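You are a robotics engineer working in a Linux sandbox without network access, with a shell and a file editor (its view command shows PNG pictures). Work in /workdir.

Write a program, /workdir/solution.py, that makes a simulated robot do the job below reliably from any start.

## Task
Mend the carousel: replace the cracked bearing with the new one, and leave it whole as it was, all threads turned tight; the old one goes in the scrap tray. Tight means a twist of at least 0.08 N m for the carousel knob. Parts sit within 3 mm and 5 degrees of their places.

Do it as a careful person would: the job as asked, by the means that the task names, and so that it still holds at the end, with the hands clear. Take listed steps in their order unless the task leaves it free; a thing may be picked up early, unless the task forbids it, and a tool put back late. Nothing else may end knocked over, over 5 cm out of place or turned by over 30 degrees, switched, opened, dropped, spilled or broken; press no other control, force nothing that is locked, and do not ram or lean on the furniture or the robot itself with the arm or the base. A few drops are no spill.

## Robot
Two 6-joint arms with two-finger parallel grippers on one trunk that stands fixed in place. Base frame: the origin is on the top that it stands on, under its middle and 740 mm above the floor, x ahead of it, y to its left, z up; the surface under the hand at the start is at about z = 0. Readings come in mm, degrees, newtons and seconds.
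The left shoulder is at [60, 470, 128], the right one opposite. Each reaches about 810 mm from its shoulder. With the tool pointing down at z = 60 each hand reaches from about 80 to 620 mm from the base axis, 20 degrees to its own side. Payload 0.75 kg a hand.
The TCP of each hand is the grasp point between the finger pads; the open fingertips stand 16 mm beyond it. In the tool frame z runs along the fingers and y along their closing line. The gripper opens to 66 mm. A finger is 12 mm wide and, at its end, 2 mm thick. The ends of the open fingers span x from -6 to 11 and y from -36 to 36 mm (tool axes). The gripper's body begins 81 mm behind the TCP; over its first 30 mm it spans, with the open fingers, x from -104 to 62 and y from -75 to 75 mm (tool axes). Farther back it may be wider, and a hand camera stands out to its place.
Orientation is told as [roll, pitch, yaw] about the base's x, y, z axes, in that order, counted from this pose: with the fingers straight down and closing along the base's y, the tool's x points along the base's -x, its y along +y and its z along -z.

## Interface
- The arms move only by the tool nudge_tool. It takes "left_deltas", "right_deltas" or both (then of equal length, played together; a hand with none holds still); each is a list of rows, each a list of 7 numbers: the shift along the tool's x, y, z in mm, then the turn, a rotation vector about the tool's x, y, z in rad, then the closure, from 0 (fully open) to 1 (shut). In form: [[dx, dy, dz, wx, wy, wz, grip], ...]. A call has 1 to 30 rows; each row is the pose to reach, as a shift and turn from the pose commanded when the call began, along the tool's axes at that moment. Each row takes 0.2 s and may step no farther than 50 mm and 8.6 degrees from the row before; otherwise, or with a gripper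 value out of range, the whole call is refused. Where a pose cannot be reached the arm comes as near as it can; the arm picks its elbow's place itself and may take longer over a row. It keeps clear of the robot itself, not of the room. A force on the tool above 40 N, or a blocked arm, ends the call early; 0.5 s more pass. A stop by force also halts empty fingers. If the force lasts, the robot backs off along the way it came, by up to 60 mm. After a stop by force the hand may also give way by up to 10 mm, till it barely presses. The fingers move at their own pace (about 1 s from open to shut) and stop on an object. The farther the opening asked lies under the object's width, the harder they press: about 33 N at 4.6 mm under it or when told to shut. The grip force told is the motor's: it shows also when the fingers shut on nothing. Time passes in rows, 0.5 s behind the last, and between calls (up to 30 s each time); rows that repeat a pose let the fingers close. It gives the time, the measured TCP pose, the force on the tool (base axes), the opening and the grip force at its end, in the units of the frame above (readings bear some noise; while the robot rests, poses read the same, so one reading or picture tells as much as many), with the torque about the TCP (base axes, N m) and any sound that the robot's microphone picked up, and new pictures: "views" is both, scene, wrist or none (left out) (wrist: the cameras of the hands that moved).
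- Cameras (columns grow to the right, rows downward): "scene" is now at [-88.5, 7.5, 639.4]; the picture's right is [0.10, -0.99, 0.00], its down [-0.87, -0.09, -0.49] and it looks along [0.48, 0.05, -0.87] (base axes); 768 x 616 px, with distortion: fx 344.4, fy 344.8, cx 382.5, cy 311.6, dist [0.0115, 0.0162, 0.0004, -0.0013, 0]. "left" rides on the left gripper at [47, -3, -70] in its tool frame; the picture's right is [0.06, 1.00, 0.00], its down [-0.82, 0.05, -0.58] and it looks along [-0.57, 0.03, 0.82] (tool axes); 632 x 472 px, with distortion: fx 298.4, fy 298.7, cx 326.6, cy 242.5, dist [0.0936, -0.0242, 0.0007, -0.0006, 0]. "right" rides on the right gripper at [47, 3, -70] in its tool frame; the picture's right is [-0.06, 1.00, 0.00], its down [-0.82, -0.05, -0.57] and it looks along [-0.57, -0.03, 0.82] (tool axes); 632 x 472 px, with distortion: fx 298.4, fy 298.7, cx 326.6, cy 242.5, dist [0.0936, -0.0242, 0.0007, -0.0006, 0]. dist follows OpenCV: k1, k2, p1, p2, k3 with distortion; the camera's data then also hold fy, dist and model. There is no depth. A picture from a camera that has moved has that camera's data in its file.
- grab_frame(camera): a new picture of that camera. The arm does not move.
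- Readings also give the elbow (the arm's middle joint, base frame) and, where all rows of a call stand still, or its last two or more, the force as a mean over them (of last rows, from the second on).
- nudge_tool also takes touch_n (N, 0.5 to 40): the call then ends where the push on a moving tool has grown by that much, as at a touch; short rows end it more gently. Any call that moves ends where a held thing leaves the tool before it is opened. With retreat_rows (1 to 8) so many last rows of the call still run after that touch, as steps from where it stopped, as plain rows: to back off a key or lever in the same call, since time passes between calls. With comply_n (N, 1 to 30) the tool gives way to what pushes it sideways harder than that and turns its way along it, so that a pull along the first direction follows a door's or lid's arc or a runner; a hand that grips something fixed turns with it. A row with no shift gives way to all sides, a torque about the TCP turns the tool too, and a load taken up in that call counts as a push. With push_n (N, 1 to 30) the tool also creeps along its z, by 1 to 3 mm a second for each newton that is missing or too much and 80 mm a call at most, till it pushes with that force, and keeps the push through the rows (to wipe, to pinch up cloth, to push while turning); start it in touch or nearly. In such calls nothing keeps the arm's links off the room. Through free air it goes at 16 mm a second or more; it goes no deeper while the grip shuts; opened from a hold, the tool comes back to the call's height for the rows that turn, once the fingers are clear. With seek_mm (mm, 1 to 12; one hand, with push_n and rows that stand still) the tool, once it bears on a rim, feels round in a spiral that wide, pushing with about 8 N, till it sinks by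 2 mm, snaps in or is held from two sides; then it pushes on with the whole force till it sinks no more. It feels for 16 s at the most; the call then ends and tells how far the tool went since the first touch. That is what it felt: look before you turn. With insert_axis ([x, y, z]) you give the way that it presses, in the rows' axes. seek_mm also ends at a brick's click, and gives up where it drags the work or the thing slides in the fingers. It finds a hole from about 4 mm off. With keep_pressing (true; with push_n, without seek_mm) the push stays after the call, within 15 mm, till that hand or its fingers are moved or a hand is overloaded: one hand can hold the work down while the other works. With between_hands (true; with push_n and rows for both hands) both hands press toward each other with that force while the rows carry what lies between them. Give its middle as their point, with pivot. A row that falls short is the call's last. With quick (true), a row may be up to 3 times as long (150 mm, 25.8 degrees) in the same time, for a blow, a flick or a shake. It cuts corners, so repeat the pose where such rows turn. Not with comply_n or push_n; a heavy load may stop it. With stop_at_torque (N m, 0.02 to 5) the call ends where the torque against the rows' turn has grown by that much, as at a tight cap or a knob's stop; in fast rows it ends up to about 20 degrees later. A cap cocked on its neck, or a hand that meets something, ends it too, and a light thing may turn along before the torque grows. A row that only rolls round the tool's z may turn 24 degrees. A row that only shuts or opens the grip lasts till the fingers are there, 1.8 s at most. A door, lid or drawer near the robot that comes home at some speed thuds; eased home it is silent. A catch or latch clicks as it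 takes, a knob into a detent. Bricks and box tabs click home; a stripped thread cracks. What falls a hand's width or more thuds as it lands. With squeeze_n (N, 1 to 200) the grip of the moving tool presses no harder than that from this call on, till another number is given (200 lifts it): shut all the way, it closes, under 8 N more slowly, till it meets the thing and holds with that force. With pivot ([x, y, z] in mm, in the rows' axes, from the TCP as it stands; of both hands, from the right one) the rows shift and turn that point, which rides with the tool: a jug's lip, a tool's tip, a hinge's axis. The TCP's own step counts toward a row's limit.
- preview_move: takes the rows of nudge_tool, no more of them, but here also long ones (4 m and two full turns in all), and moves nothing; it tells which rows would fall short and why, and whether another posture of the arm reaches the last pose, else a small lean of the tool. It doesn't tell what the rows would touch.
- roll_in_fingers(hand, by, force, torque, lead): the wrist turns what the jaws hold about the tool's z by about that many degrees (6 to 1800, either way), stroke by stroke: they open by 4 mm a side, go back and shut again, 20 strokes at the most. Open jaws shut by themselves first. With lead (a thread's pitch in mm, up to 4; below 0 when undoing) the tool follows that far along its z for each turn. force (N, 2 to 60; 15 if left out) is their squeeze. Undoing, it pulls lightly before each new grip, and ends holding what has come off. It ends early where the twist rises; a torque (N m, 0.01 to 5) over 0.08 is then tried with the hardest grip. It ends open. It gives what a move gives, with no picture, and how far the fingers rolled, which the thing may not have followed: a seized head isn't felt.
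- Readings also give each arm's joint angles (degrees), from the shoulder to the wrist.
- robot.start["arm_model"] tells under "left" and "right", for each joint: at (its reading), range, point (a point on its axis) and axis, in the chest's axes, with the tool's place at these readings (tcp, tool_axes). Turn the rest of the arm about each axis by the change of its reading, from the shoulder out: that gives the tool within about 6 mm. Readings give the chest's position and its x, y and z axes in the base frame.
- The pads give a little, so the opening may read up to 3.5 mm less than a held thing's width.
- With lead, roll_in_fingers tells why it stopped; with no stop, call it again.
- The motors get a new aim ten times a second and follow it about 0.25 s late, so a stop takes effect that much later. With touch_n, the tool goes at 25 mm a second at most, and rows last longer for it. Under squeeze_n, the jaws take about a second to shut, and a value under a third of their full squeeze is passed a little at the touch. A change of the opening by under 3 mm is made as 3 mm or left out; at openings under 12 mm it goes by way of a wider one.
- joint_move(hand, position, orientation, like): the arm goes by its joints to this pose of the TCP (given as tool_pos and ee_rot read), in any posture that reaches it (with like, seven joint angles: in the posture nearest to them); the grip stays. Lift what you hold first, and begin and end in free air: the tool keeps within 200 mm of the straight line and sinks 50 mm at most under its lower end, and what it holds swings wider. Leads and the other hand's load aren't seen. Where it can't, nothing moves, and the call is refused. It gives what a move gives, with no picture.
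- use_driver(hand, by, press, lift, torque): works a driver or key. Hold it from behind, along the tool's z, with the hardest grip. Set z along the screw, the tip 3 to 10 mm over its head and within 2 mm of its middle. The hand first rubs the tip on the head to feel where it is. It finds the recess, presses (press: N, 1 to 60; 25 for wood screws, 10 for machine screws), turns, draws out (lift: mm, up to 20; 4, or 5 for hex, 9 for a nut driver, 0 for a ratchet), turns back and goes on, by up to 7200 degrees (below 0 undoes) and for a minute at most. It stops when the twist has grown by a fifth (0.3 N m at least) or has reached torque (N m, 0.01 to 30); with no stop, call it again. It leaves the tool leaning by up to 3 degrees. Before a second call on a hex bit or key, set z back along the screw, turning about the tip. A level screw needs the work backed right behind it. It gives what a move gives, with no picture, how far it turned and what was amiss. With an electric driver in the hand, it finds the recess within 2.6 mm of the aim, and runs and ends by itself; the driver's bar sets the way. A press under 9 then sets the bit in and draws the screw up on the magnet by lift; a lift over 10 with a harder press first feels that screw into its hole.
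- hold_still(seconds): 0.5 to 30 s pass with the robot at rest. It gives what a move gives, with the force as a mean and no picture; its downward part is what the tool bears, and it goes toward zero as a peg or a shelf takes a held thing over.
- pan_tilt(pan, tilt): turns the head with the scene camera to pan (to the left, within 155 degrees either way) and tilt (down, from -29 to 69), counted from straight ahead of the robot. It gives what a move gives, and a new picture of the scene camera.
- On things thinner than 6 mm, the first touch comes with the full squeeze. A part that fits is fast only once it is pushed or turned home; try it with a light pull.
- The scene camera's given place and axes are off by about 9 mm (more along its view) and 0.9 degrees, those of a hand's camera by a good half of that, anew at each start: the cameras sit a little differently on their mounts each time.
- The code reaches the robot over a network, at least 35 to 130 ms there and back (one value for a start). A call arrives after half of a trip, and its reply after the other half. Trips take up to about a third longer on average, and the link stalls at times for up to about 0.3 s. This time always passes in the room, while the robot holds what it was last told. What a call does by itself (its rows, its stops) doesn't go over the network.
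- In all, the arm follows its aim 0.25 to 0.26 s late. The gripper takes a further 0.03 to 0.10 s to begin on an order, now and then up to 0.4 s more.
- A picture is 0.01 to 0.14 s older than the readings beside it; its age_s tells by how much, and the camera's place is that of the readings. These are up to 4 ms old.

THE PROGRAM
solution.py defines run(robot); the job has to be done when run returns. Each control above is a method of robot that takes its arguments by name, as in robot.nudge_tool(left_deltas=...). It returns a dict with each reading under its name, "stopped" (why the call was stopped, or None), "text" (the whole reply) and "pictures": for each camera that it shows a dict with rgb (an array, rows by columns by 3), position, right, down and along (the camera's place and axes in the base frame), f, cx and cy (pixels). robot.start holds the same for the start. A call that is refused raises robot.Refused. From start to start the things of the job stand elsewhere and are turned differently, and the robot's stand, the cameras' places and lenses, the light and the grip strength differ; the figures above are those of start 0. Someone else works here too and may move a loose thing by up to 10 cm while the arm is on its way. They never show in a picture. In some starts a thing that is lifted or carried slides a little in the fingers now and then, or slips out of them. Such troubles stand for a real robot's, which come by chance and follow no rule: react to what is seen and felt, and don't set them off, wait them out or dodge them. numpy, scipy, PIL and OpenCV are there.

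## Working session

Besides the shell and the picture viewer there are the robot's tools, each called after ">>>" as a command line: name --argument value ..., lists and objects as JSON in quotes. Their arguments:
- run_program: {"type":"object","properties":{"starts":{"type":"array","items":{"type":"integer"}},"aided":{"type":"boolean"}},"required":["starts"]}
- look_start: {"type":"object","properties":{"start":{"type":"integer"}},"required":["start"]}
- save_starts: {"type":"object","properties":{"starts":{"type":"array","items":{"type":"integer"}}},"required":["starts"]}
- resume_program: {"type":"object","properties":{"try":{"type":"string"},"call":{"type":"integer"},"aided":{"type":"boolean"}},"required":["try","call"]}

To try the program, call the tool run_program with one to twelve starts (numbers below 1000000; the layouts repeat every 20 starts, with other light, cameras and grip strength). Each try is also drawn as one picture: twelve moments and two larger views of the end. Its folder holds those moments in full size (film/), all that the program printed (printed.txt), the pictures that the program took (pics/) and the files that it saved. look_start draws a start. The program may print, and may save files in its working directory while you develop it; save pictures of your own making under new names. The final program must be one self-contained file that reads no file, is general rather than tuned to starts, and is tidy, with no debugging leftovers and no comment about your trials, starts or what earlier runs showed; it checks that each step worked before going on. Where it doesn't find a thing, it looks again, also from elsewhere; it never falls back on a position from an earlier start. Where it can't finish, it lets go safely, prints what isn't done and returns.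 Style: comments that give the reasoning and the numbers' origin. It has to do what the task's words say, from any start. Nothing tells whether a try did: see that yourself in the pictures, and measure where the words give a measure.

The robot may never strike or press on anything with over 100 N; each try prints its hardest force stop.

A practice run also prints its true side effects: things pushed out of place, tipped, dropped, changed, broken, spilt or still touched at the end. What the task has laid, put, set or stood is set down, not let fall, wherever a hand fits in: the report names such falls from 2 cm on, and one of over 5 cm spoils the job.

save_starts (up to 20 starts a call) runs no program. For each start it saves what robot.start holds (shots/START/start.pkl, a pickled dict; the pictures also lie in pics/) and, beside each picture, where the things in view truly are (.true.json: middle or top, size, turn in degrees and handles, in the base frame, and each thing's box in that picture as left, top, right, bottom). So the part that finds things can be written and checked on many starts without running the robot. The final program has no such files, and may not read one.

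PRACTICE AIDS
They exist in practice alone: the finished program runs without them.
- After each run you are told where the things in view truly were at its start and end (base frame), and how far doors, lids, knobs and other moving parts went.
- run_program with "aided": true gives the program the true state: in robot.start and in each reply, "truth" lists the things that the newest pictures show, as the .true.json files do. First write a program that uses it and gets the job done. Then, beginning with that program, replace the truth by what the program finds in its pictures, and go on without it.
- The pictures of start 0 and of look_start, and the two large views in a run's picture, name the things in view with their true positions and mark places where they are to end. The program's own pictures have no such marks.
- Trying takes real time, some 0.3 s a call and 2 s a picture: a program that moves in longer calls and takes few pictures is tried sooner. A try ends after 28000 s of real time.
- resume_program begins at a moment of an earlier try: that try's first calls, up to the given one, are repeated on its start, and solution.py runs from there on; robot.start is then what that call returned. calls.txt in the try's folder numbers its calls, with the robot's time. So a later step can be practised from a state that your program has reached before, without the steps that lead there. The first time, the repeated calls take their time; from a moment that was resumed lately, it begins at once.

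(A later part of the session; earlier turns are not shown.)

```bash
cd /workdir; sed -n 255,345p final/f_job.py; cat harness.py
```

```text
            self.share_out()
        self.map_table()
        for part in lost:
            self.look_for(part)
            self.map_table()
        self.spots = {}
        for part in sorted(self.above, key=lambda part: -part.shape.radius):
            if part in self.carousel.parts and self.old in self.carousel.parts:
                self.spots[part] = self.free_spot(part.arm, part, part.tilt)

    def free_spot(self, arm, part, tilt):
        """A place for a part that leaves room for it and the hand, there and on the way from the carousel."""
        def in_reach(arm, tilt, farthest=np.inf):
            """The wrist, 200 mm behind the TCP, has to stay between 105 and 500 mm from the shoulder."""
            reach, out = np.linalg.norm(level(spots - arm.shoulder), axis=1), 200 * np.sin(np.radians(tilt))
            return np.minimum(reach - max(105 + out, 210), min(500 + out, farthest) - reach)

        def from_place(place, shift=0):
            return np.linalg.norm(level(spots + shift - place), axis=1)

        spots, centre, shoulder = GRID[::2, ::2].reshape(-1, 3), level(self.carousel.pose.p), level(arm.shoulder)
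        outward, bearing = unit(spots - shoulder), np.arctan2(*(spots - shoulder).T[1::-1])
        margins = [np.full(len(spots), 25.0), in_reach(arm, tilt), spots[:, 0] + 30, read_map(self.clearance, spots) - 70,
                   from_place(0 * X, 50 * outward) - 140,  # the hand overhangs toward the head's post
                   from_place(centre - 150 * heading(self.holder.bearing_of(centre))) - 45]  # the holding hand's camera hangs low
        for t in np.linspace(0.9, 0.3, 7):
            r, a = t * from_place(shoulder) + (1 - t) * norm(centre - shoulder), t * bearing + (1 - t) * arm.bearing_of(centre)
            passed = shoulder + r[:, None] * np.c_[np.cos(a), np.sin(a), 0 * a]
            margins.append(np.where(np.linalg.norm(passed - centre, axis=1) > 180, read_map(self.clearance, passed) - 45, 25))
        margins += [from_place(centre, -back * outward) - 150 for back in (0, 65, 130)]  # the hand lies toward the shoulder
        for thing, place in [(thing, thing.pose.p) for thing in self.standing()] + list(self.spots.items()):
            margins.append(from_place(place) - thing.shape.radius - max(part.shape.radius, 25) - 25)
        for_its_arm = np.minimum(in_reach(part.arm, part.tilt, 500) - 25, 0)
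        return spots[np.argmax(np.min(margins, 0) + 0.3 * for_its_arm - 0.02 * from_place(centre))]

    # Taking and putting.

    def reach_round(self, arm, thing, height, stance, held, opening):
        """Brings the open fingers round the part whose foot is so high on this thing. Returns the part's pose."""
        if stance is None:
            raise Trouble(f"the {thing.name} is out of the {arm.hand} arm's reach")
        arm.open_to(opening)
        self.overview(arm, thing)
        spread = spread_of([4, 4, 1.5], [0.5, 0.5, 4])
        for back, move in ((45, lambda joints: self.travel(arm, joints)), (15, arm.go)):
            move(arm.inverse(thing.pose.raised(height), stance, held + back * UP, spin=True))
            spread = self.sight(arm, thing, spread).spread + spread_of(1, 0.4)
        arm.settle(arm.inverse(thing.pose.raised(height), stance, held, spin=True), held, within=0.8)
        return thing.pose.raised(height)

    def reach_spindle(self, part):
        height = self.carousel.parts[part]
        stance, _ = self.stance(part.arm, self.carousel.pose.raised(height).p, part.held, FULL_OPENING, self.carousel)
        return self.reach_round(part.arm, self.carousel, height, stance, part.held, FULL_OPENING)

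    def grip(self, arm, part, pose, squeeze=33):
        """Shuts the fingers, which bring the part into their middle plane. Returns its pose in the tool."""
        arm.open_to(0, squeeze_n=squeeze)
        if abs(arm.opening - part.width) > 2.5:
            raise Trouble(f"the fingers did not shut on the {part.name}")
        seen = arm.tool.inverse() @ pose
        return Pose(seen.p * [1, 0, 1], turn_onto(seen.axis, unit(seen.axis * [1, 0, 1])) @ seen.R)

    def let_go(self, arm, opening=FULL_OPENING):
        arm.relax()
        arm.load = None
        arm.open_to(opening)
        arm.go(arm.inverse(arm.tool.raised(-45), arm.joints))

    def lift_off_spindle(self, arm):
        arm.go(arm.inverse(self.carousel.pose.raised(SPINDLE_TOP + 15), arm.aim, arm.load[1], spin=True), step=12, free=False)

    def pick_up(self, arm, part, stance, held):
        pose = self.reach_round(arm, part, 0, stance, held, part.width + SLACK)
        arm.load = part, self.grip(arm, part, pose)
        part.stands, part.side = False, None
        arm.go(arm.inverse(arm.tool + 20 * UP, arm.aim), step=12, free=False)
        self.check_hold(arm)

    def pull_off(self, part):
        arm, pose = part.arm, self.reach_spindle(part)
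        held = self.unscrew(arm) if part is self.knob else self.grip(arm, part, pose)
        if part is self.old:
            self.break_loose(arm)
        arm.load = part, held
        del self.carousel.parts[part]
        self.lift_off_spindle(arm)
        self.check_hold(arm)

    def touch_down(self, arm, ground, held, complaint):
        arm.settle(arm.inverse(ground.raised(8), arm.aim, held, spin=True), held, within=2)


# ======== dev harness ========
import sys as _sys, pickle as _pickle, traceback as _tb, os as _os
_sys.path.insert(0,'/workdir')
import dev as _dev
_print=print; _log=open('dev.txt','w'); _R=[None]; _fits=[]
def P(*a):
    _print(_R[0].n if _R[0] else 0,*a,file=_log); _log.flush()
class Rec:
    def __init__(s,robot,run=None,upto=0,replay=True):
        s.r=robot; s.old=_dev.load(f'/workdir/runs/{run}/log.pkl')[:upto+1] if run else [('start',{},robot.start)]
        s.log=s.old[:1] if replay else list(s.old); s.start=s.old[0][2]; s.last=s.log[-1][2]; s.Refused=robot.Refused; s.T={}; _R[0]=s
        for s.n,l in enumerate(s.log): s.note(l[2])
    def note(s,o):
        for t in o.get('truth',[]) or []:
            t['n']=s.n; s.T[t['name']]=t
    def __getattr__(s,n):
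        f=getattr(s.r,n)
        def g(**k):
            o=s.old[s.n+1][2] if s.n+1<len(s.old) else f(**k); s.log.append((n,k,_small(o))); s.n+=1; s.note(o)
            if 'left_tool_pos' in o: s.last=o
            if o.get('stopped'): P('   [stop]',o['stopped'])
            for ln in o.get('text','').split('\n'):
                if 'sound' in ln.lower() or 'heard' in ln.lower(): P('   [snd]',ln)
            return o
        return g
    def true(s,nm):
        return [(t['centre'],t['yaw'],t['tilt'],t['n']) for k,t in s.T.items() if nm in k and 'centre' in t]
    def save(s,name='log.pkl'):
        _pickle.dump([(n,k,_small(o)) for n,k,o in s.log],open(name,'wb'))
def _small(o):
    return dict(o,pictures={c:dict(p,rgb=cv2.imencode('.png',p['rgb'][:,:,::-1])[1] if p['rgb'].ndim==3 else p['rgb']) for c,p in o.get('pictures',{}).items()})
def _wrap(cls,name,after=None,before=None):
    if not hasattr(cls,name): return
    f=getattr(cls,name)
    def g(self,*a,**k):
        b=before(self,*a,**k) if before else None
        r=f(self,*a,**k)
        if after: after(self,r,b,*a,**k)
        return r
    setattr(cls,name,g)
def _lean(ax): return np.degrees(ax[:2])
def _fit_done(f,r,b,view,stack,pose,spread,others=()):
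    f.guess=pose; _fits[:]=[g for g in _fits[-25:] if g.view is f.view]+[f]
_wrap(Fit,'__init__',_fit_done)
def _keep(f,tag):
    _os.makedirs('fits',exist_ok=True)
    cv2.imwrite(f'fits/{_R[0].n:04d}_{tag}.jpg',_dev.label(_dev.overlay(f.view,[f],2,flip=f.view.rgb.shape[1]<700),f'{_R[0].n} {tag} q={f.quality:.2f}'),[1,85])
def _tr(nm): return _R[0].true('base' if nm=='carousel' else nm)
def _F(a): return np.array(_R[0].last[a.hand+'_ft_force'])
def _refit(j,r,b,arm,thing,*a):
    f=_fits[-1]; P('  sight',arm.hand[0],thing.name,f'q={f.quality:.2f}',f.pose.p,'d',f.pose.p-f.guess.p,'lean',_lean(f.pose.axis),_tr(thing.name)); _keep(f,thing.name.split()[-1])
_wrap(Job,'refit',_refit)
def _recog(j,r,b,arm,part,place):
    f=[f for f in _fits if f.pose is part.pose][0]; P('  recog',arm.hand[0],part.name,r,f'q={f.quality:.2f} s={f.score:.2f}',part.pose.raised(part.shape.height/2).p,'at',place,'lean',round(part.pose.leaning()),_tr(part.name)); _keep(f,'recog')
_wrap(Job,'recognise',_recog)
_wrap(Job,'roomiest',lambda j,r,b,o,op,but:P('  room',r[0] and r[0].hand[0],round(r[2],1),r[0] and np.round(np.degrees(r[1])),r[0] and 'tilt %.0f'%(180-r[0].forward(r[1]).leaning())))
_wrap(Survey,'places',lambda s,r,b,part,*x:P('  places',part.name,[p.round().tolist() for p in r],_tr(part.name)))
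_hold=Job.check_hold
def check_hold(self,arm,*a,**k):
    del _fits[:]; part,held=arm.load
    try: return _hold(self,arm,*a,**k)
    finally:
        P('  hold',part.name,'w',arm.opening,'q',np.round([f.quality for f in _fits],2),'in',held.p-part.held.p,'d',arm.load[1].p-held.p,round(float(np.degrees(held.way_to_axis(arm.load[1])[4])),1),'at',(arm.tool@arm.load[1]).p,_tr(part.name))
        if _fits: _keep(max(_fits,key=lambda f:f.quality),'hold')
Job.check_hold=check_hold
_wrap(Job,'shows_on_spindle',lambda j,r,b,part,h:(P('  height',part.name,r,round(j.carousel.pose.into(_fits[-1].pose.p)[2],1),f'q={_fits[-1].quality:.2f}',_tr(part.name)),_keep(_fits[-1],'height')))
_wrap(Survey,'find',lambda s,r,b,thing,*x:(P('  find',thing.name,r and (round(r.quality,2),r.pose.p,r.pose.axis),_tr(thing.name)),r and _keep(r,'find')))
def _settled(a,r,n,end,held=TCP,within=0): 
    m=(a.tool@held).way_to_axis(a.forward(end)@held); P('  settle',_R[0].n-n,m[:3],np.degrees(m[3:]),'q',np.round(np.degrees(a.read)))
_wrap(Arm,'settle',_settled,lambda *a,**k:_R[0].n)
_wrap(Arm,'lower',lambda a,r,b,target,held,*x,**k:P('  lower',r and round(r,1),'rel',target.into((a.tool@held).p),'at',(a.tool@held).p,'aim',(a.forward(a.aim)@held).p,'F',_F(a)))
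_wrap(Arm,'roll_to',lambda a,r,b,d,*x,**k:P('  roll',round(d),r,'w',a.opening,a.tool.p,'twist',round(a.twist,2),'F',_F(a),_tr('knob')))
_wrap(Job,'comes_off',lambda j,r,z,a,*x:P('  comes_off',r,round(a.tool.p[2]-z,1)),lambda j,a,*x:a.tool.p[2])
_wrap(Job,'break_loose',lambda j,r,n,a:P('  loose at',2+2*(_R[0].n-n-1)),lambda *a:_R[0].n)
_wrap(Calibration,'add',lambda c,r,b,eye,view,fit:(P('  cal',getattr(eye,'hand','head'),f'q={fit.quality:.2f}',r.p,'cost',round(c.result.cost,1),np.degrees(eye.offsets) if hasattr(eye,'offsets') else eye.errors,_tr('carousel')),_keep(fit,'cal')))
class _Pk(_pickle.Pickler):
    def persistent_id(s,o): return 'robot' if isinstance(o,Rec) else next((k for k in ('BASE','BEARING','DISH','SPACER','DISC','COLLAR','KNOB','TRAY') if o is globals()[k]),None)
    def reducer_override(s,o):
        if type(o).__name__ in ('Job','Arm','Head','Pose','Thing','Part','Carousel'): return _dev.make,(type(o).__name__,),o.__dict__
        return NotImplemented
class _Up(_pickle.Unpickler):
    def persistent_load(s,k): return _R[0] if k=='robot' else globals()[k]
def snap(j):
    _os.makedirs('snap',exist_ok=True); _Pk(open(f'snap/{_R[0].n}.pkl','wb')).dump(j)
def resume(robot,run,n):
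    r=Rec(robot,run,n,False); _dev.G=globals(); return r,_Up(open(f'/workdir/runs/{run}/snap/{n}.pkl','rb')).load()
for _n in ('lay_aside','put_on','tighten','clear_hands','hold_down','inspect','fetch'): _wrap(Job,_n,None,lambda j,*a,**k:snap(j))
_wrap(Arm,'go',lambda a,r,b,end,step=0,free=True:None if free else P('      go',a.forward(a.aim).p,'lag',a.tool.p-a.forward(a.aim).p,'F',_F(a)))
def brief(a):
    o=_R[0].last; h=a.hand; return f"tool {a.tool.p} aim {a.forward(a.aim).p} r {o[h+'_ee_rot']} F {o[h+'_ft_force']} T {o[h+'_ft_torque']} w {a.opening}"
for _n in ('pull_off','pick_up','set_down','scrap','put_on','start_thread','tighten','clear_hands','put_back','locate','inspect','hold_down','fetch','look_for','back_on_spindle'):
    _wrap(Job,_n,None,lambda j,*a,_n=_n,**k:P('==',_n,*[x.name for x in a if isinstance(x,Thing)],f"t={_R[0].last['t']:.0f}"))
_wrap(Job,'free_spot',lambda j,r,b,arm,part,tilt:P('  spot',part.name,r))
_wrap(Job,'sway_in',lambda j,r,n,a:P('  sway',r,_R[0].n-n),lambda j,a:_R[0].n)
def print(*a): P('!!',*a); _print(*a)
_run=run
def run(robot):
    r=Rec(robot)
    try: _run(r)
    except Exception: P(_tb.format_exc()[-900:])
    finally: r.save()
def go_on(robot,name,n,prep=None):
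    """resumes the real run loop from a snapshot"""
    global Job
    r,j=resume(robot,name,n); J=Job
    try:
        if prep: prep(r,j)
        class _J:
            def __new__(c,robot): return j
        ch,ts=j.clear_hands,j.take_stock; first=[1]
        j.clear_hands=lambda:None if first else ch()
        j.take_stock=lambda:(first.pop(),j.__dict__.pop('clear_hands'),j.__dict__.pop('take_stock')) if first else ts()
        _run.__globals__['Job']=_J; _Pk.job=J; _run(r)
    except Exception: P(_tb.format_exc()[-900:])
    finally: r.save()
_inj={'rows':None}
_send=Arm.send
def send(a,rows,**k):
    """injects a slip after _inj['rows'] rows of carrying"""
    if _inj['rows'] is None or a.load is None or a.closure<0.99 or k: return _send(a,rows,**k)
    n=_inj['rows']; _inj['rows']-=len(rows)
    if n>=len(rows): return _send(a,rows,**k)
    _inj['rows']=None; rows=list(rows)+[rows[-1]]*3; op=float(max(0,1-(a.opening+14)/66)); part,held=a.load
    a.take(a.robot.nudge_tool(**{a.hand+'_deltas':[[*map(float,r),1.0 if i<n else op] for i,r in enumerate(rows[:min(n+4,30)])]}))
    P('!! injected slip',part.name,'near',(a.tool@held).p)
    a.take(a.robot.nudge_tool(**{a.hand+'_deltas':[[0,0,0,0,0,0,1.0]]}))
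    a.take(a.robot.joint_move(hand=a.hand,position=_R[0].last[a.hand+'_tool_pos'],orientation=_R[0].last[a.hand+'_ee_rot']))
    a.aim,a.sent,a.way=a.joints,a.read.copy(),np.zeros(6)
    raise Trouble('the held thing left the tool (injected)')
Arm.send=send
```

```bash
cd /workdir; cat final/a_geometry.py final/b_shapes.py
```

```text
import cv2
import numpy as np
from scipy.ndimage import map_coordinates
from scipy.optimize import least_squares
from scipy.spatial.transform import Rotation

# ---------------------------------------------------------------- geometry

X, Y, UP = np.eye(3)
TOOL_DOWN = np.diag([-1.0, 1.0, -1.0])  # the tool's axes at roll = pitch = yaw = 0


def norm(v):
    return float(np.linalg.norm(v))


def unit(v):
    return v / np.maximum(np.linalg.norm(v, axis=-1, keepdims=True), 1e-12)


def turn(rotvec):
    return cv2.Rodrigues(np.asarray(rotvec, float))[0]


def turn_onto(a, b):
    """The smallest turn that takes direction a to direction b."""
    w = np.cross(a, b)
    return turn(unit(w) * np.arctan2(norm(w), a @ b))


def level(v):
    return v * [1, 1, 0]


def heading(azimuth):
    return np.array([np.cos(azimuth), np.sin(azimuth), 0.0])


def upright_in_tool(tilt):
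    """The axes, in the tool's frame, of what stands upright while the fingers point down and tilt degrees outward."""
    return TOOL_DOWN @ turn(np.radians(tilt) * Y)


def tilt_for(held):
    """The tilt of the fingers at which what has this pose in the tool stands upright."""
    return np.degrees(np.arctan2(-held.axis[0], -held.axis[2]))


def nearest_rotation(M):
    u, _, vt = np.linalg.svd(np.asarray(M, float))
    return u @ vt


class Pose:
    """A place p and axes R (as columns). A part's pose is its foot, with its axis as the third."""

    def __init__(self, p, R=np.eye(3)):
        self.p, self.R = np.array(p, float), np.array(R, float)
        self.axis = self.R[:, 2]

    def __matmul__(self, other):
        return Pose(self.out_of(other.p), self.R @ other.R)

    def __add__(self, shift):
        return Pose(self.p + shift, self.R)

    def out_of(self, points):
        return self.p + points @ self.R.T

    def into(self, points):
        return (points - self.p) @ self.R

    def inverse(self):
        return Pose(-self.p @ self.R, self.R.T)

    def leaning(self):
        return np.degrees(np.arccos(np.clip(self.axis[2], -1, 1)))

    def raised(self, height):
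        return self + height * self.axis

    def moved(self, change):
        return Pose(self.p + change[:3], turn(change[3:]) @ self.R)

    def way_to(self, other):
        """The shift and the turn that lead to the other pose."""
        return np.r_[other.p - self.p, Rotation.from_matrix(other.R @ self.R.T).as_rotvec()]

    def way_to_axis(self, other):
        """The same for a round part, whose turn about its own axis does not matter."""
        return self.way_to(Pose(other.p, turn_onto(self.axis, other.axis) @ self.R))


def spread_of(shift, tilt, axes=np.eye(3)):
    """The covariance of a pose that is off by shift (mm) along and tilt (degrees) about these axes."""
    both = np.kron(np.eye(2), axes)
    return both @ np.diag(np.r_[np.ones(3) * shift, np.ones(3) * np.radians(tilt)] ** 2) @ both.T


# ---------------------------------------------------------------- the things of the job

class Turned:
    """A round part. Its profile is a list of (radius, height) from the foot out, up and in again.

    rims: the profile's corners that show as a line even within the outline. faint: those that never do.
    """

    def __init__(self, profile, rims=(), faint=()):
        self.profile, self.rims, self.faint = np.array(profile, float), rims, faint
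        self.radius, self.height = self.profile.max(0)
        d = unit(np.diff(self.profile, axis=0))
        self.normals = np.c_[d[:, 1], -d[:, 0]]

    def contour(self, eye, spacing):
        """Points on the lines that the part shows to an eye, and the lines' directions there."""
        out, toward = max(np.hypot(eye[0], eye[1]), 1e-6), np.arctan2(eye[1], eye[0])
        found = []

        def faces_eye(k, angles):
            r, h = self.profile[k]
            return self.normals[k] @ [out * np.cos(angles) - r, np.full(len(angles), eye[2] - h)] > 0

        for k, normal in enumerate(self.normals):
            (r0, h0), (r1, h1) = self.profile[k:k + 2]
            before = self.normals[max(k - 1, 0)]
            if k not in self.faint and before[0] * normal[1] - before[1] * normal[0] > 0:
                angles = np.linspace(0, 2 * np.pi, max(16, int(2 * np.pi * r0 / spacing)), endpoint=False)
                below, above = faces_eye(k - 1, angles), faces_eye(k, angles)
                angles = toward + angles[(below | above) if k in self.rims else (below ^ above)]
                u = np.c_[np.cos(angles), np.sin(angles), 0 * angles]
                found.append(np.c_[r0 * u + h0 * UP, np.cross(UP, u)])
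            if normal[0] > 0.3:
                graze = (r0 - normal[1] / normal[0] * (eye[2] - h0)) / out
                for side in (-1, 1) if abs(graze) < 0.97 else ():
                    u = heading(toward + side * np.arccos(graze))
                    found.append(line_points(r0 * u + h0 * UP, r1 * u + h1 * UP, spacing))
        return np.vstack(found)

    def hides(self, eye, points):
        """For each point, whether the part stands between it and the eye."""
        reach = np.linalg.norm(points - eye, axis=1)
        ray = (points - eye) / reach[:, None]
        rise = ray[:, 2] + 1e-9
        a, b, c = (ray[:, :2] ** 2).sum(1), ray[:, :2] @ eye[:2], eye[:2] @ eye[:2]
        hidden = np.zeros(len(points), bool)
        profile = self.profile - [0.05, 0]  # shrunk by a hair, so that the part does not hide its own outline
        for (r0, h0), (r1, h1) in zip(profile, profile[1:]):
            if h0 == h1:
                t = (h0 - eye[2]) / rise
                rr = a * t * t + 2 * b * t + c
                hidden |= (t > 0) & (t < reach - 1.5) & (rr >= min(r0, r1) ** 2) & (rr <= max(r0, r1) ** 2)
                continue
            slope = (r1 - r0) / (h1 - h0)
            g, m = r0 + slope * (eye[2] - h0), slope * rise
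            qa, qb = a - m * m + 1e-12, b - g * m
            root = qb * qb - qa * (c - g * g)
            for side in (-1, 1):
                t = (side * np.sqrt(np.maximum(root, 0)) - qb) / qa
                h = eye[2] + t * rise
                hidden |= (root > 0) & (t > 0) & (t < reach - 1.5) & (h >= min(h0, h1)) & (h <= max(h0, h1))
        return hidden

    def distance(self, points):
        """From each point to the part's surface."""
        arms = np.c_[np.hypot(points[:, 0], points[:, 1]), points[:, 2]][:, None] - self.profile[:-1]
        steps = np.diff(self.profile, axis=0)
        along = np.clip((arms * steps).sum(2) / (steps * steps).sum(1), 0, 1)
        return np.linalg.norm(arms - along[..., None] * steps, axis=2).min(1)

    def depth(self, up):
        """How far the part reaches down under its foot, if this direction of its own is up."""
        return (self.profile @ [np.hypot(up[0], up[1]), -up[2]]).max()


class Edges:
    """A thing that is known by straight edges: (from, to, the side that it shows to, or zeros for all)."""

    def __init__(self, edges):
        self.edges = np.array(edges, float)
        self.radius = np.linalg.norm(self.edges[:, :2, :2], axis=2).max()
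        self.height = self.edges[:, :2, 2].max()

    def contour(self, eye, spacing):
        return np.vstack([line_points(a, b, spacing) for a, b, side in self.edges if side @ (eye - a) >= 0])

    def hides(self, eye, points):
        return np.zeros(len(points), bool)


class Tray(Edges):
    """An open box. Its rim is rounded, so only the edge that is farther from the eye shows, and no corner."""

    def __init__(self, length, width, height, wall, corner):
        self.half, self.wall, edges = np.array([length, width]) / 2, wall, []
        for out, far, half in ((X, length, width), (-X, length, width), (Y, width, length), (-Y, width, length)):
            outer, along = out * far / 2 + height * UP, np.cross(UP, out) * (half / 2 - corner)
            edges += [(middle - along, middle + along, side) for middle, side in ((outer, -out), (outer - wall * out, out))]
        super().__init__(edges)

    def outside(self, points):
        return (abs(points[..., :2]) - self.half).max(-1)

    def distance(self, points):
        return np.maximum(abs(self.outside(points) + self.wall / 2) - self.wall / 2, points[:, 2] - self.height)


def line_points(a, b, spacing):
    n = int(norm(b - a) / spacing + 0.5)
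    return np.c_[a + np.outer((np.arange(n) + 0.5) / max(n, 1), b - a), np.tile(unit(b - a), (n, 1))]


def ring(radius, height):
    return Turned([(BORE, 0), (radius, 0), (radius, height), (BORE, height), (BORE, 0)], rims=(2, 3))


def fingertips(opening):
    """The outline of both fingers' ends as the hand's camera sees it, in the tool's frame."""
    corners = np.array([(12.3, 6.2, 0.6), (9.15, 0, 15.6), (-1.35, 0, 15.6), (-4.35, 0, -1.4)]) + Y * opening / 2
    return Edges([(a * [1, side, 1], b * [1, side, 1], 0 * UP) for a, b in zip(corners, corners[1:]) for side in (-1, 1)])


# All sizes in mm, as measured in close pictures of the parts.
BORE = 4.6
BASE = Turned([(0, 0), (74.8, 0), (74.4, 24.3), (73.7, 24.9), (13, 24.9), (13, 32), (4, 32), (4, 147.4), (2.9, 148.4),
               (2.9, 156.8), (1.8, 158), (0, 158)], rims=(5,), faint=(1, 7, 9))
BEARING = ring(17.9, 16)
DISH = Turned([(BORE, 0), (18, 0), (63, 2.95), (66.05, 12), (62.5, 12), (58, 5), (12.6, 4), (12.6, 30), (BORE, 30), (BORE, 0)],
              rims=(2, 3, 4, 7, 8))
SPACER = ring(8.9, 34)
DISC = Turned([(BORE, 0), (56.5, 0.5), (56.5, 3.6), (13, 3.6), (13, 24), (BORE, 24), (BORE, 0)], rims=(1, 2, 4, 5))
COLLAR = ring(13.9, 12)
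KNOB = Turned([(3, 0), (7.95, 0), (7.95, 10.2), (13.4, 11.85), (13.4, 21.9), (9.25, 26), (0, 26)])
TRAY = Tray(120, 90, 29, wall=4, corner=9)
PADS = np.array([3.9, 0, 10])  # where a part is gripped, in the tool's frame: near the fingertips' middle


class Thing:
    """colour: as Survey tells it. stands: whether it is known to stand or lie free, at its pose."""

    def __init__(self, name, shape, colour):
        self.name, self.shape, self.colour = name, shape, np.array(colour)
        self.pose, self.stands = None, False

    def stack(self):
        return [(self.shape, 0)]

    def bodies(self):
        return [(shape, self.pose.raised(height)) for shape, height in self.stack()]


class Carousel(Thing):
    """parts: what is on its spindle, from the bottom up, each with the height of its foot."""

    def __init__(self, parts, colour):
        super().__init__("carousel", BASE, colour)
        self.parts = {part: part.seat for part in parts}

    def stack(self):
        return [(BASE, 0)] + [(part.shape, height) for part, height in self.parts.items()]

    def floors(self):
        """(radius, height) of the surfaces on which a fallen part can come to rest."""
        plates = {BASE: 24.9, DISH: 4.5, DISC: 3.6}
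        return [(shape.radius, height + plates[shape]) for shape, height in self.stack() if shape in plates]


class Part(Thing):
    """seat: the height of its foot on the carousel. It is gripped grip mm above its foot, where the jaws read
    width mm, with the fingers tilted so far that the spindle's top stays short of the gripper's body.
    leans: the angles at which it can lie after a fall. It is then gripped at its waist."""

    def __init__(self, name, shape, colour, seat, grip, width, tilt, leans=(90,), waist=None):
        super().__init__(name, shape, colour)
        self.seat, self.grip, self.width, self.tilt, self.leans = seat, grip, width, tilt, leans
        self.waist, R = waist or shape.height / 2, upright_in_tool(tilt)
        self.held = Pose((PADS if tilt else PADS * UP) - grip * R[:, 2], R)  # to be rolled, it lies on the tool's own axis
        self.arm = None  # the arm that takes it off the spindle and puts it on
        self.side = None  # the bearing of the hand that has set it down

    def rests(self, place):
        """The poses in which it can rest with its middle over this place."""
        poses = [Pose(place)]
        for lean in self.leans:
            for azimuth in np.radians(np.arange(0, 360 if lean < 180 else 1, 15)):
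                R = turn(azimuth * UP) @ turn(np.radians(lean) * Y)
                poses.append(Pose(place + self.shape.depth(R[2]) * UP - level(R[:, 2]) * self.shape.height / 2, R))
        return poses
```

```bash
cd /workdir; cat final/c_view.py; cat t/lib.py t/fall3.py; cat exp/none.py exp/e17.py
```

```text
# ---------------------------------------------------------------- seeing

class View:
    """A picture and the pose of its camera (axes: right, down, along)."""

    def __init__(self, picture):
        self.rgb = np.ascontiguousarray(picture["rgb"][:, :, :3])
        axes = nearest_rotation([picture["right"], picture["down"], picture["along"]])
        self.camera = Pose(picture["position"], axes.T)
        self.focal = np.array([picture["f"], picture.get("fy", picture["f"])], float)
        self.centre = np.array([picture["cx"], picture["cy"]], float)
        self.dist = np.array(picture.get("dist", np.zeros(5)), float)
        # The lens blurs light, not grey values: only in linear light does an edge keep its place.
        self.light = cv2.GaussianBlur((self.rgb.astype(np.float32) / 255) ** 2.2, (0, 0), 0.7)
        self.free = np.zeros(self.rgb.shape[:2], np.uint8)  # 1 where the robot is not in the way
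        self.free[4:-4, 4:-4] = 1
        self.maps = []

    def project(self, points):
        c = self.camera.into(points)
        x, y = np.moveaxis(np.clip(c[..., :2] / np.maximum(c[..., 2:], 1), -30, 30), -1, 0)
        k1, k2, p1, p2, k3 = self.dist
        r2 = np.minimum(x * x + y * y, 2.5)  # the lens's formula holds only as far as the corners
        gain = 1 + r2 * (k1 + r2 * (k2 + r2 * k3))
        return self.centre + self.focal * np.stack([x * gain + 2 * p1 * x * y + p2 * (r2 + 2 * x * x),
                                                    y * gain + 2 * p2 * x * y + p1 * (r2 + 2 * y * y)], -1)

    def at_height(self, pixels, z):
        matrix = np.array([[self.focal[0], 0, self.centre[0]], [0, self.focal[1], self.centre[1]], [0, 0, 1]])
        xy = cv2.undistortPoints(np.asarray(pixels, float).reshape(-1, 1, 2), matrix, self.dist).reshape(-1, 2)
        rays = np.c_[xy, np.ones(len(xy))] @ self.camera.R.T
        return self.camera.p + rays * ((z - self.camera.p[2]) / np.minimum(rays[:, 2:], -1e-3))

    def sample(self, image, pixels, how=cv2.INTER_LINEAR):
        return cv2.remap(image, np.ascontiguousarray(pixels, np.float32), None, how, borderMode=cv2.BORDER_REPLICATE)

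    def shows(self, points):
        return self.sample(self.free, self.project(points)[:, None], cv2.INTER_NEAREST)[:, 0] > 0

    def covered_by(self, points, margin):
        """The pixels that a convex body of these points covers, with a margin of so many more."""
        mask, points = np.zeros_like(self.free), points[self.camera.into(points)[:, 2] > 8]
        if len(points):
            hull = cv2.convexHull(np.round(self.project(points)).astype(np.int32))
            cv2.fillConvexPoly(mask, hull, 1)
            cv2.polylines(mask, [hull], True, 1, 2 * margin)
        return mask > 0

    def edges(self, pixels, normals, reach):
        """The likeliest edge within reach of each pixel along its normal: its offset and its contrast."""
        steps = np.arange(-reach - 1.5, reach + 1.6, 0.5)
        along = np.c_[normals[:, 1], -normals[:, 0]][:, None]
        line = pixels[:, None] + steps[:, None] * normals[:, None]
        light = sum(self.sample(self.light, line + s * along) for s in (-1, 0, 1)) / 3
        slope = np.linalg.norm(light[:, 2:] - light[:, :-2], axis=2)
        left, mid, right = slope[:, :-2], slope[:, 1:-1], slope[:, 2:]
        # Grain grows with the root of the light, so that is what a slope is measured against.
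        contrast = 100 * mid / np.sqrt(light[:, 2:-2].mean(2) + 0.01) * ((mid > left) & (mid >= right))
        offset = steps[2:-2] + 0.25 * (left - right) / np.minimum(left - 2 * mid + right, -1e-9)
        best = (np.minimum(contrast, 15) * np.exp(-(steps[2:-2] / reach) ** 2)).argmax(1)
        rows = np.arange(len(best))
        return np.clip(offset[rows, best], -reach, reach), contrast[rows, best]

    def match(self, pixels, normals, reach):
        """For every shift within reach, the share of an outline that then lies on edges running its way."""
        pad = 250
        if not self.maps:
            grey = cv2.GaussianBlur(np.sqrt(self.light + 0.01), (0, 0), 0.7)
            gx, gy = cv2.Sobel(grey, -1, 1, 0), cv2.Sobel(grey, -1, 0, 1)
            slopes = [np.linalg.norm(gx * np.cos(a) + gy * np.sin(a), axis=2) for a in np.arange(8) * np.pi / 8]
            for k in range(8):
                # Strong edges count no more than clear ones; what is hidden counts a little.
                m = cv2.GaussianBlur(np.clip((slopes[k] - slopes[k - 4]) / 0.15, 0, 1).astype(np.float32), (0, 0), 0.8)
                self.maps.append(np.pad(np.where(self.free > 0, m, 0.25), pad, constant_values=0.25))
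        ways = np.round(np.arctan2(normals[:, 1], normals[:, 0]) * 8 / np.pi).astype(int) % 8
        corners, size = np.round(pixels).astype(int) + pad - reach, 2 * reach + 1
        return sum(self.maps[k][y:y + size, x:x + size] for (x, y), k in zip(corners, ways)) / len(ways)


class Fit:
    """Lays the outline of shapes that share one axis on the edges in a picture.

    stack: (shape, height of its foot). pose: a guess. spread: the covariance of that guess.
    others: (shape, pose) of what may stand in front. The results are pose, quality (the share of the
    outline that lies on edges), score (the same with clear edges counting more, to choose between guesses)
    and weight (the inverse covariance that the picture alone gives).
    """

    def __init__(self, view, stack, pose, spread, others=()):
        self.view, self.stack, self.pose, self.others = view, stack, pose, list(others)
        self.prior, self.moved = np.linalg.inv(spread), np.zeros(6)
        self.weight, self.quality, self.score = np.zeros((6, 6)), 0.0, 0.0
        self.search(spread)
        for reach in (5, 4, 3, 2, 2):
            self.refine(reach)
        self.spread = np.linalg.inv(self.weight + self.prior)

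    def outline(self):
        """The visible points of the outline, about three pixels apart, their pixels and normals."""
        view, eye = self.view, self.view.camera.p
        bodies = [(shape, self.pose.raised(h)) for shape, h in self.stack]
        rows = []
        for shape, pose in bodies:
            contour = shape.contour(pose.into(eye), 3 * norm(pose.raised(shape.height / 2).p - eye) / view.focal[0])
            rows.append(np.c_[pose.out_of(contour[:, :3]), contour[:, 3:] @ pose.R.T])
        rows = np.vstack(rows)
        rows = rows[view.shows(rows[:, :3])]
        for shape, pose in bodies + self.others:
            rows = rows[~shape.hides(pose.into(eye), pose.into(rows[:, :3]))]
        pixels = view.project(rows[:, :3])
        along = unit(view.project(rows[:, :3] + 0.1 * rows[:, 3:]) - pixels)
        return rows[:, :3], pixels, np.c_[-along[:, 1], along[:, 0]]

    def slopes(self, points):
        """How the points' pixels change with a shift and with a turn about the foot."""
        pixels = self.view.project(points)
        shift = np.stack([self.view.project(points + 0.01 * e) - pixels for e in np.eye(3)], -1) / 0.01
        return np.concatenate([shift, np.cross((points - self.pose.p)[:, None], shift)], -1)

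    def move(self, change):
        self.pose = self.pose.moved(change)
        self.moved += change

    def search(self, spread):
        """Tries all likely shifts and sizes of the outline in the picture, and moves to the best."""
        points, pixels, normals = self.outline()
        if len(points) < 15:
            return
        slopes = self.slopes(points)
        scatter = slopes.mean(0) @ spread @ slopes.mean(0).T + 4 * np.eye(2)
        reach = int(min(3 * np.sqrt(scatter.diagonal().max()), 120))
        shifts = np.stack(np.meshgrid(*[np.arange(-reach, reach + 1)] * 2), -1)
        unlikely = np.einsum("ijk,kl,ijl->ij", shifts, np.linalg.inv(scatter), shifts)
        sight, arms = points.mean(0) - self.view.camera.p, pixels - pixels.mean(0)
        size = min(np.sqrt(sight @ spread[:3, :3] @ sight) / (sight @ sight), 0.12)
        best = (-np.inf, 0 * arms)
        for s in np.linspace(-2, 2, 2 * min(int(size * np.linalg.norm(arms, axis=1).mean()), 6) + 3):
            score = self.view.match(pixels + arms * s * size, normals, reach) - 0.01 * (unlikely + s * s)
            if score.max() > best[0]:
                best = (score.max(), arms * s * size + shifts.reshape(-1, 2)[score.argmax()])
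        J = slopes.reshape(-1, 6)
        self.move(np.linalg.solve(J.T @ J / len(points) + self.prior, J.T @ best[1].ravel() / len(points)))

    def refine(self, reach):
        points, pixels, normals = self.outline()
        self.quality = self.score = 0.0
        if len(points) < 15:
            return
        offset, contrast = self.view.edges(pixels, normals, reach)
        J = np.einsum("ni,nij->nj", normals, self.slopes(points))
        change = np.zeros(6)
        for _ in range(5):
            # Neighbouring points err alike, so each counts as if it were off by a whole pixel.
            trust = np.clip((contrast - 1) / 5, 0, 1) / (1 + ((offset - J @ change) / (0.3 * reach)) ** 2) ** 2
            self.weight = J.T @ (J * trust[:, None])
            change = np.linalg.solve(self.weight + self.prior, J.T @ (trust * offset) - self.prior @ self.moved)
        self.move(change)
        on_edge = (abs(offset - J @ change) < 0.8) & (contrast > 2.5)
        self.quality, self.score = on_edge.mean(), (on_edge * np.minimum(contrast / 10, 1)).mean()


def best_fit(view, stack, guess, spread, others=(), good=0.7):
    """A fit tries shifts and sizes, but only small leans, and may catch on wrong edges. While it ends poorly,
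    it starts again from leaning guesses, and then from where the best has ended."""
    best = Fit(view, stack, guess, spread, others)
    variances, axes = np.linalg.eigh(spread[3:, 3:])
    leans = [sign * 1.3 * np.sqrt(v) * axis for v, axis in zip(variances, axes.T) for sign in (-1, 1)]
    leans = [lean for lean in leans if norm(np.cross(lean, guess.axis)) > np.radians(1.5)]
    for _ in range(3):
        middle = Pose(guess.raised(stack[-1][1] / 2 + stack[-1][0].height / 2).p)
        for lean in [0 * UP] + leans:
            if best.quality < good:
                leaning = middle.moved(np.r_[0, 0, 0, lean]) @ middle.inverse() @ guess
                best = max(best, Fit(view, stack, leaning, spread, others), key=lambda fit: fit.quality)
        guess = best.pose
    return best
# offline: rebuild job state and views from a logged run
from dev import *
import dev,os
exec(src())
dev.G=globals()
class _Up(pickle.Unpickler):
    def persistent_load(s,k): return None if k=='robot' else globals()[k]
_logs={}
def log(run):
    if run not in _logs: _logs.clear(); _logs[run]=pickle.load(open(f'/workdir/runs/{run}/log.pkl','rb'))
    return _logs[run]
def state(run,n):
    ks=sorted(int(f[:-4]) for f in os.listdir(f'/workdir/runs/{run}/snap')); k=max([x for x in ks if x<=n and x>0] or [ks[1]])
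    j=_Up(open(f'/workdir/runs/{run}/snap/{k}.pkl','rb')).load()
    if not hasattr(j,'parts'):
        class R: start=dict(log(run)[0][2],pictures={c:dict(p,rgb=np.zeros((9,9,3),np.uint8)) for c,p in log(run)[0][2]['pictures'].items()})
        m=Job(R); m.head,m.arms=j.head,j.arms; new={t.name:t for t in m.parts+[m.tray,m.carousel]}
        for t in j.things: new[t.name].pose,new[t.name].stands=t.pose,t.pose is not None
        m.carousel.parts={new[p.name]:h for p,h in j.carousel.parts.items()}; m.clearance=j.clearance; j=m
        for a in j.arms: a.load=None
        if j.tray.pose is not None and j.carousel.pose is not None: j.share_out()
    return j
def truth(run,n):
    T={}
    for _,_,o in log(run)[:n+1]:
        for t in o.get('truth',[]) or []: T[t['name']]=t
    return T
def view_at(run,n,j=None):
    j=j or state(run,n); o=log(run)[n][2]; (c,p),=o['pictures'].items()
    p=dict(p,rgb=cv2.imdecode(p['rgb'],1)[:,:,::-1].copy()); o=dict(o,pictures={c:p})
    if c=='scene':
        v=View(p); v.camera=j.head.camera_with(j.head.errors,v.camera); return j,j.head,v
    a=j.arms[c=='right']; a.take(o); a.send=lambda *x,**k:o; v=a.look(); return j,a,v
def col(v,f,part):
    S=Survey(v); m=v.covered_by(f.outline()[0],1)&(v.free>0)
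    return (float(np.median(S.unlike(part)[m])),np.median(S.tints[m],0)) if m.any() else (99,0*UP)
from lib import *
rng=np.random.default_rng(1); false=[]; tt={}
for run in sys.argv[1:]:
    lines=open(f'runs/{run}/dev.txt').read().split('\n'); s=run[-2:]
    for i,l in enumerate(lines):
        if '== set_down' in l or '== scrap' in l:
            m=next((x for x in lines[i:] if '  sight' in x and 'tray' not in x),None); n=int(m.split()[0])
            j,a,v=view_at(run,n); a.look=lambda:v; part=[p for p in j.parts if p.name in m]
            if not part or a.opening<60: continue
            part=part[0]; j.carousel.parts.pop(part,None)
            p=np.array([float(x) for x in m.split('[')[1].split(']')[0].split()])
            r=j.recognise(a,part,level(p)+[1,1,4*(part is j.old)]); f=Fit(v,part.stack(),part.pose,spread_of(.3,.5),j.bodies(part))
            c=col(v,f,part); s+=f' {part.name[:3]} {c[0]:.1f}'; tt.setdefault(part.name,[]).append(c[1])
    print(s)
    # false positives: small parts sought on pictures of the carousel and its surroundings
    ns=[int(l.split()[0]) for l in lines if 'sight' in l and ('carousel q' in l or 'tray' in l)]
    for n in rng.choice(ns,5):
        j,a,v=view_at(run,n); a.look=lambda:v; part=[j.above[1],j.above[3],j.knob][rng.integers(3)]
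        place=v.at_height([[rng.uniform(150,480),rng.uniform(60,220)]],max(0,a.tool.p[2]-100))[0]; j.bodies=lambda but:[]
        j.recognise(a,part,place); f=Fit(v,part.stack(),part.pose,spread_of(.3,.5)); false.append((round(float(f.quality),2),round(col(v,f,part)[0],1),part.name[:6],round(part.pose.leaning())))
print(sorted(false)[::-1][:15],len(false))
for k,x in tt.items(): print(k,np.mean(x,0),np.std(x,0))


def run(robot):
    r=Rec(robot); rng=np.random.default_rng(int(abs(r.start['left_tool_pos'][0]*10+r.start['right_tool_pos'][1]*1000)))
    try:
        j=Job(r); j.clear_hands(); j.calibrate(); j.take_stock(); a=j.arms_for(j.carousel)[0]
        off=j.carousel.pose.p[:2]-r.true('base')[0][0][:2]
        for part in j.above[::-1]:
            j.pull_off(j.use(a),part); _inj['rows']=int(max(rng.integers(-8,30),0)); n=_inj['rows']
            try: j.set_down(a,j.spots[part]); _inj['rows']=None; continue
            except Trouble: pass
            snap(j); j.clear_hands(); j.head.look(); j.head.look(35,55); t=r.T[part.name]; c=np.array(t['centre']); b=np.array(r.true('base')[0][0])
            P('!! DROP',part.name,'row',n,'at',c,'tilt',t['tilt'],'from axis',round(norm((c-b)[:2])),'seen',t['n'])
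            p=np.r_[c[:2]+off,0]; out=heading(a.bearing_of(p))
            for back,z,tilt in ((70,215,10),(25,max(c[2]+65,190 if norm((c-b)[:2])<170 else 0),10)):
                q=a.solve(a.facing(p+z*UP-back*out,tilt))
                if q is not None and p[0]<r.true('leaflet')[0][0][0]-110: j.travel(a,q); a.look(); P('   view',part.name)
            if c[2]<30: part.pose=Pose(p)
            elif norm((c-b)[:2])<5: j.lay_aside(part) if j.back_on_spindle(part) else P('not seen on spindle')
    except Exception: P(_tb.format_exc()[-400:])
    finally: r.save()
```

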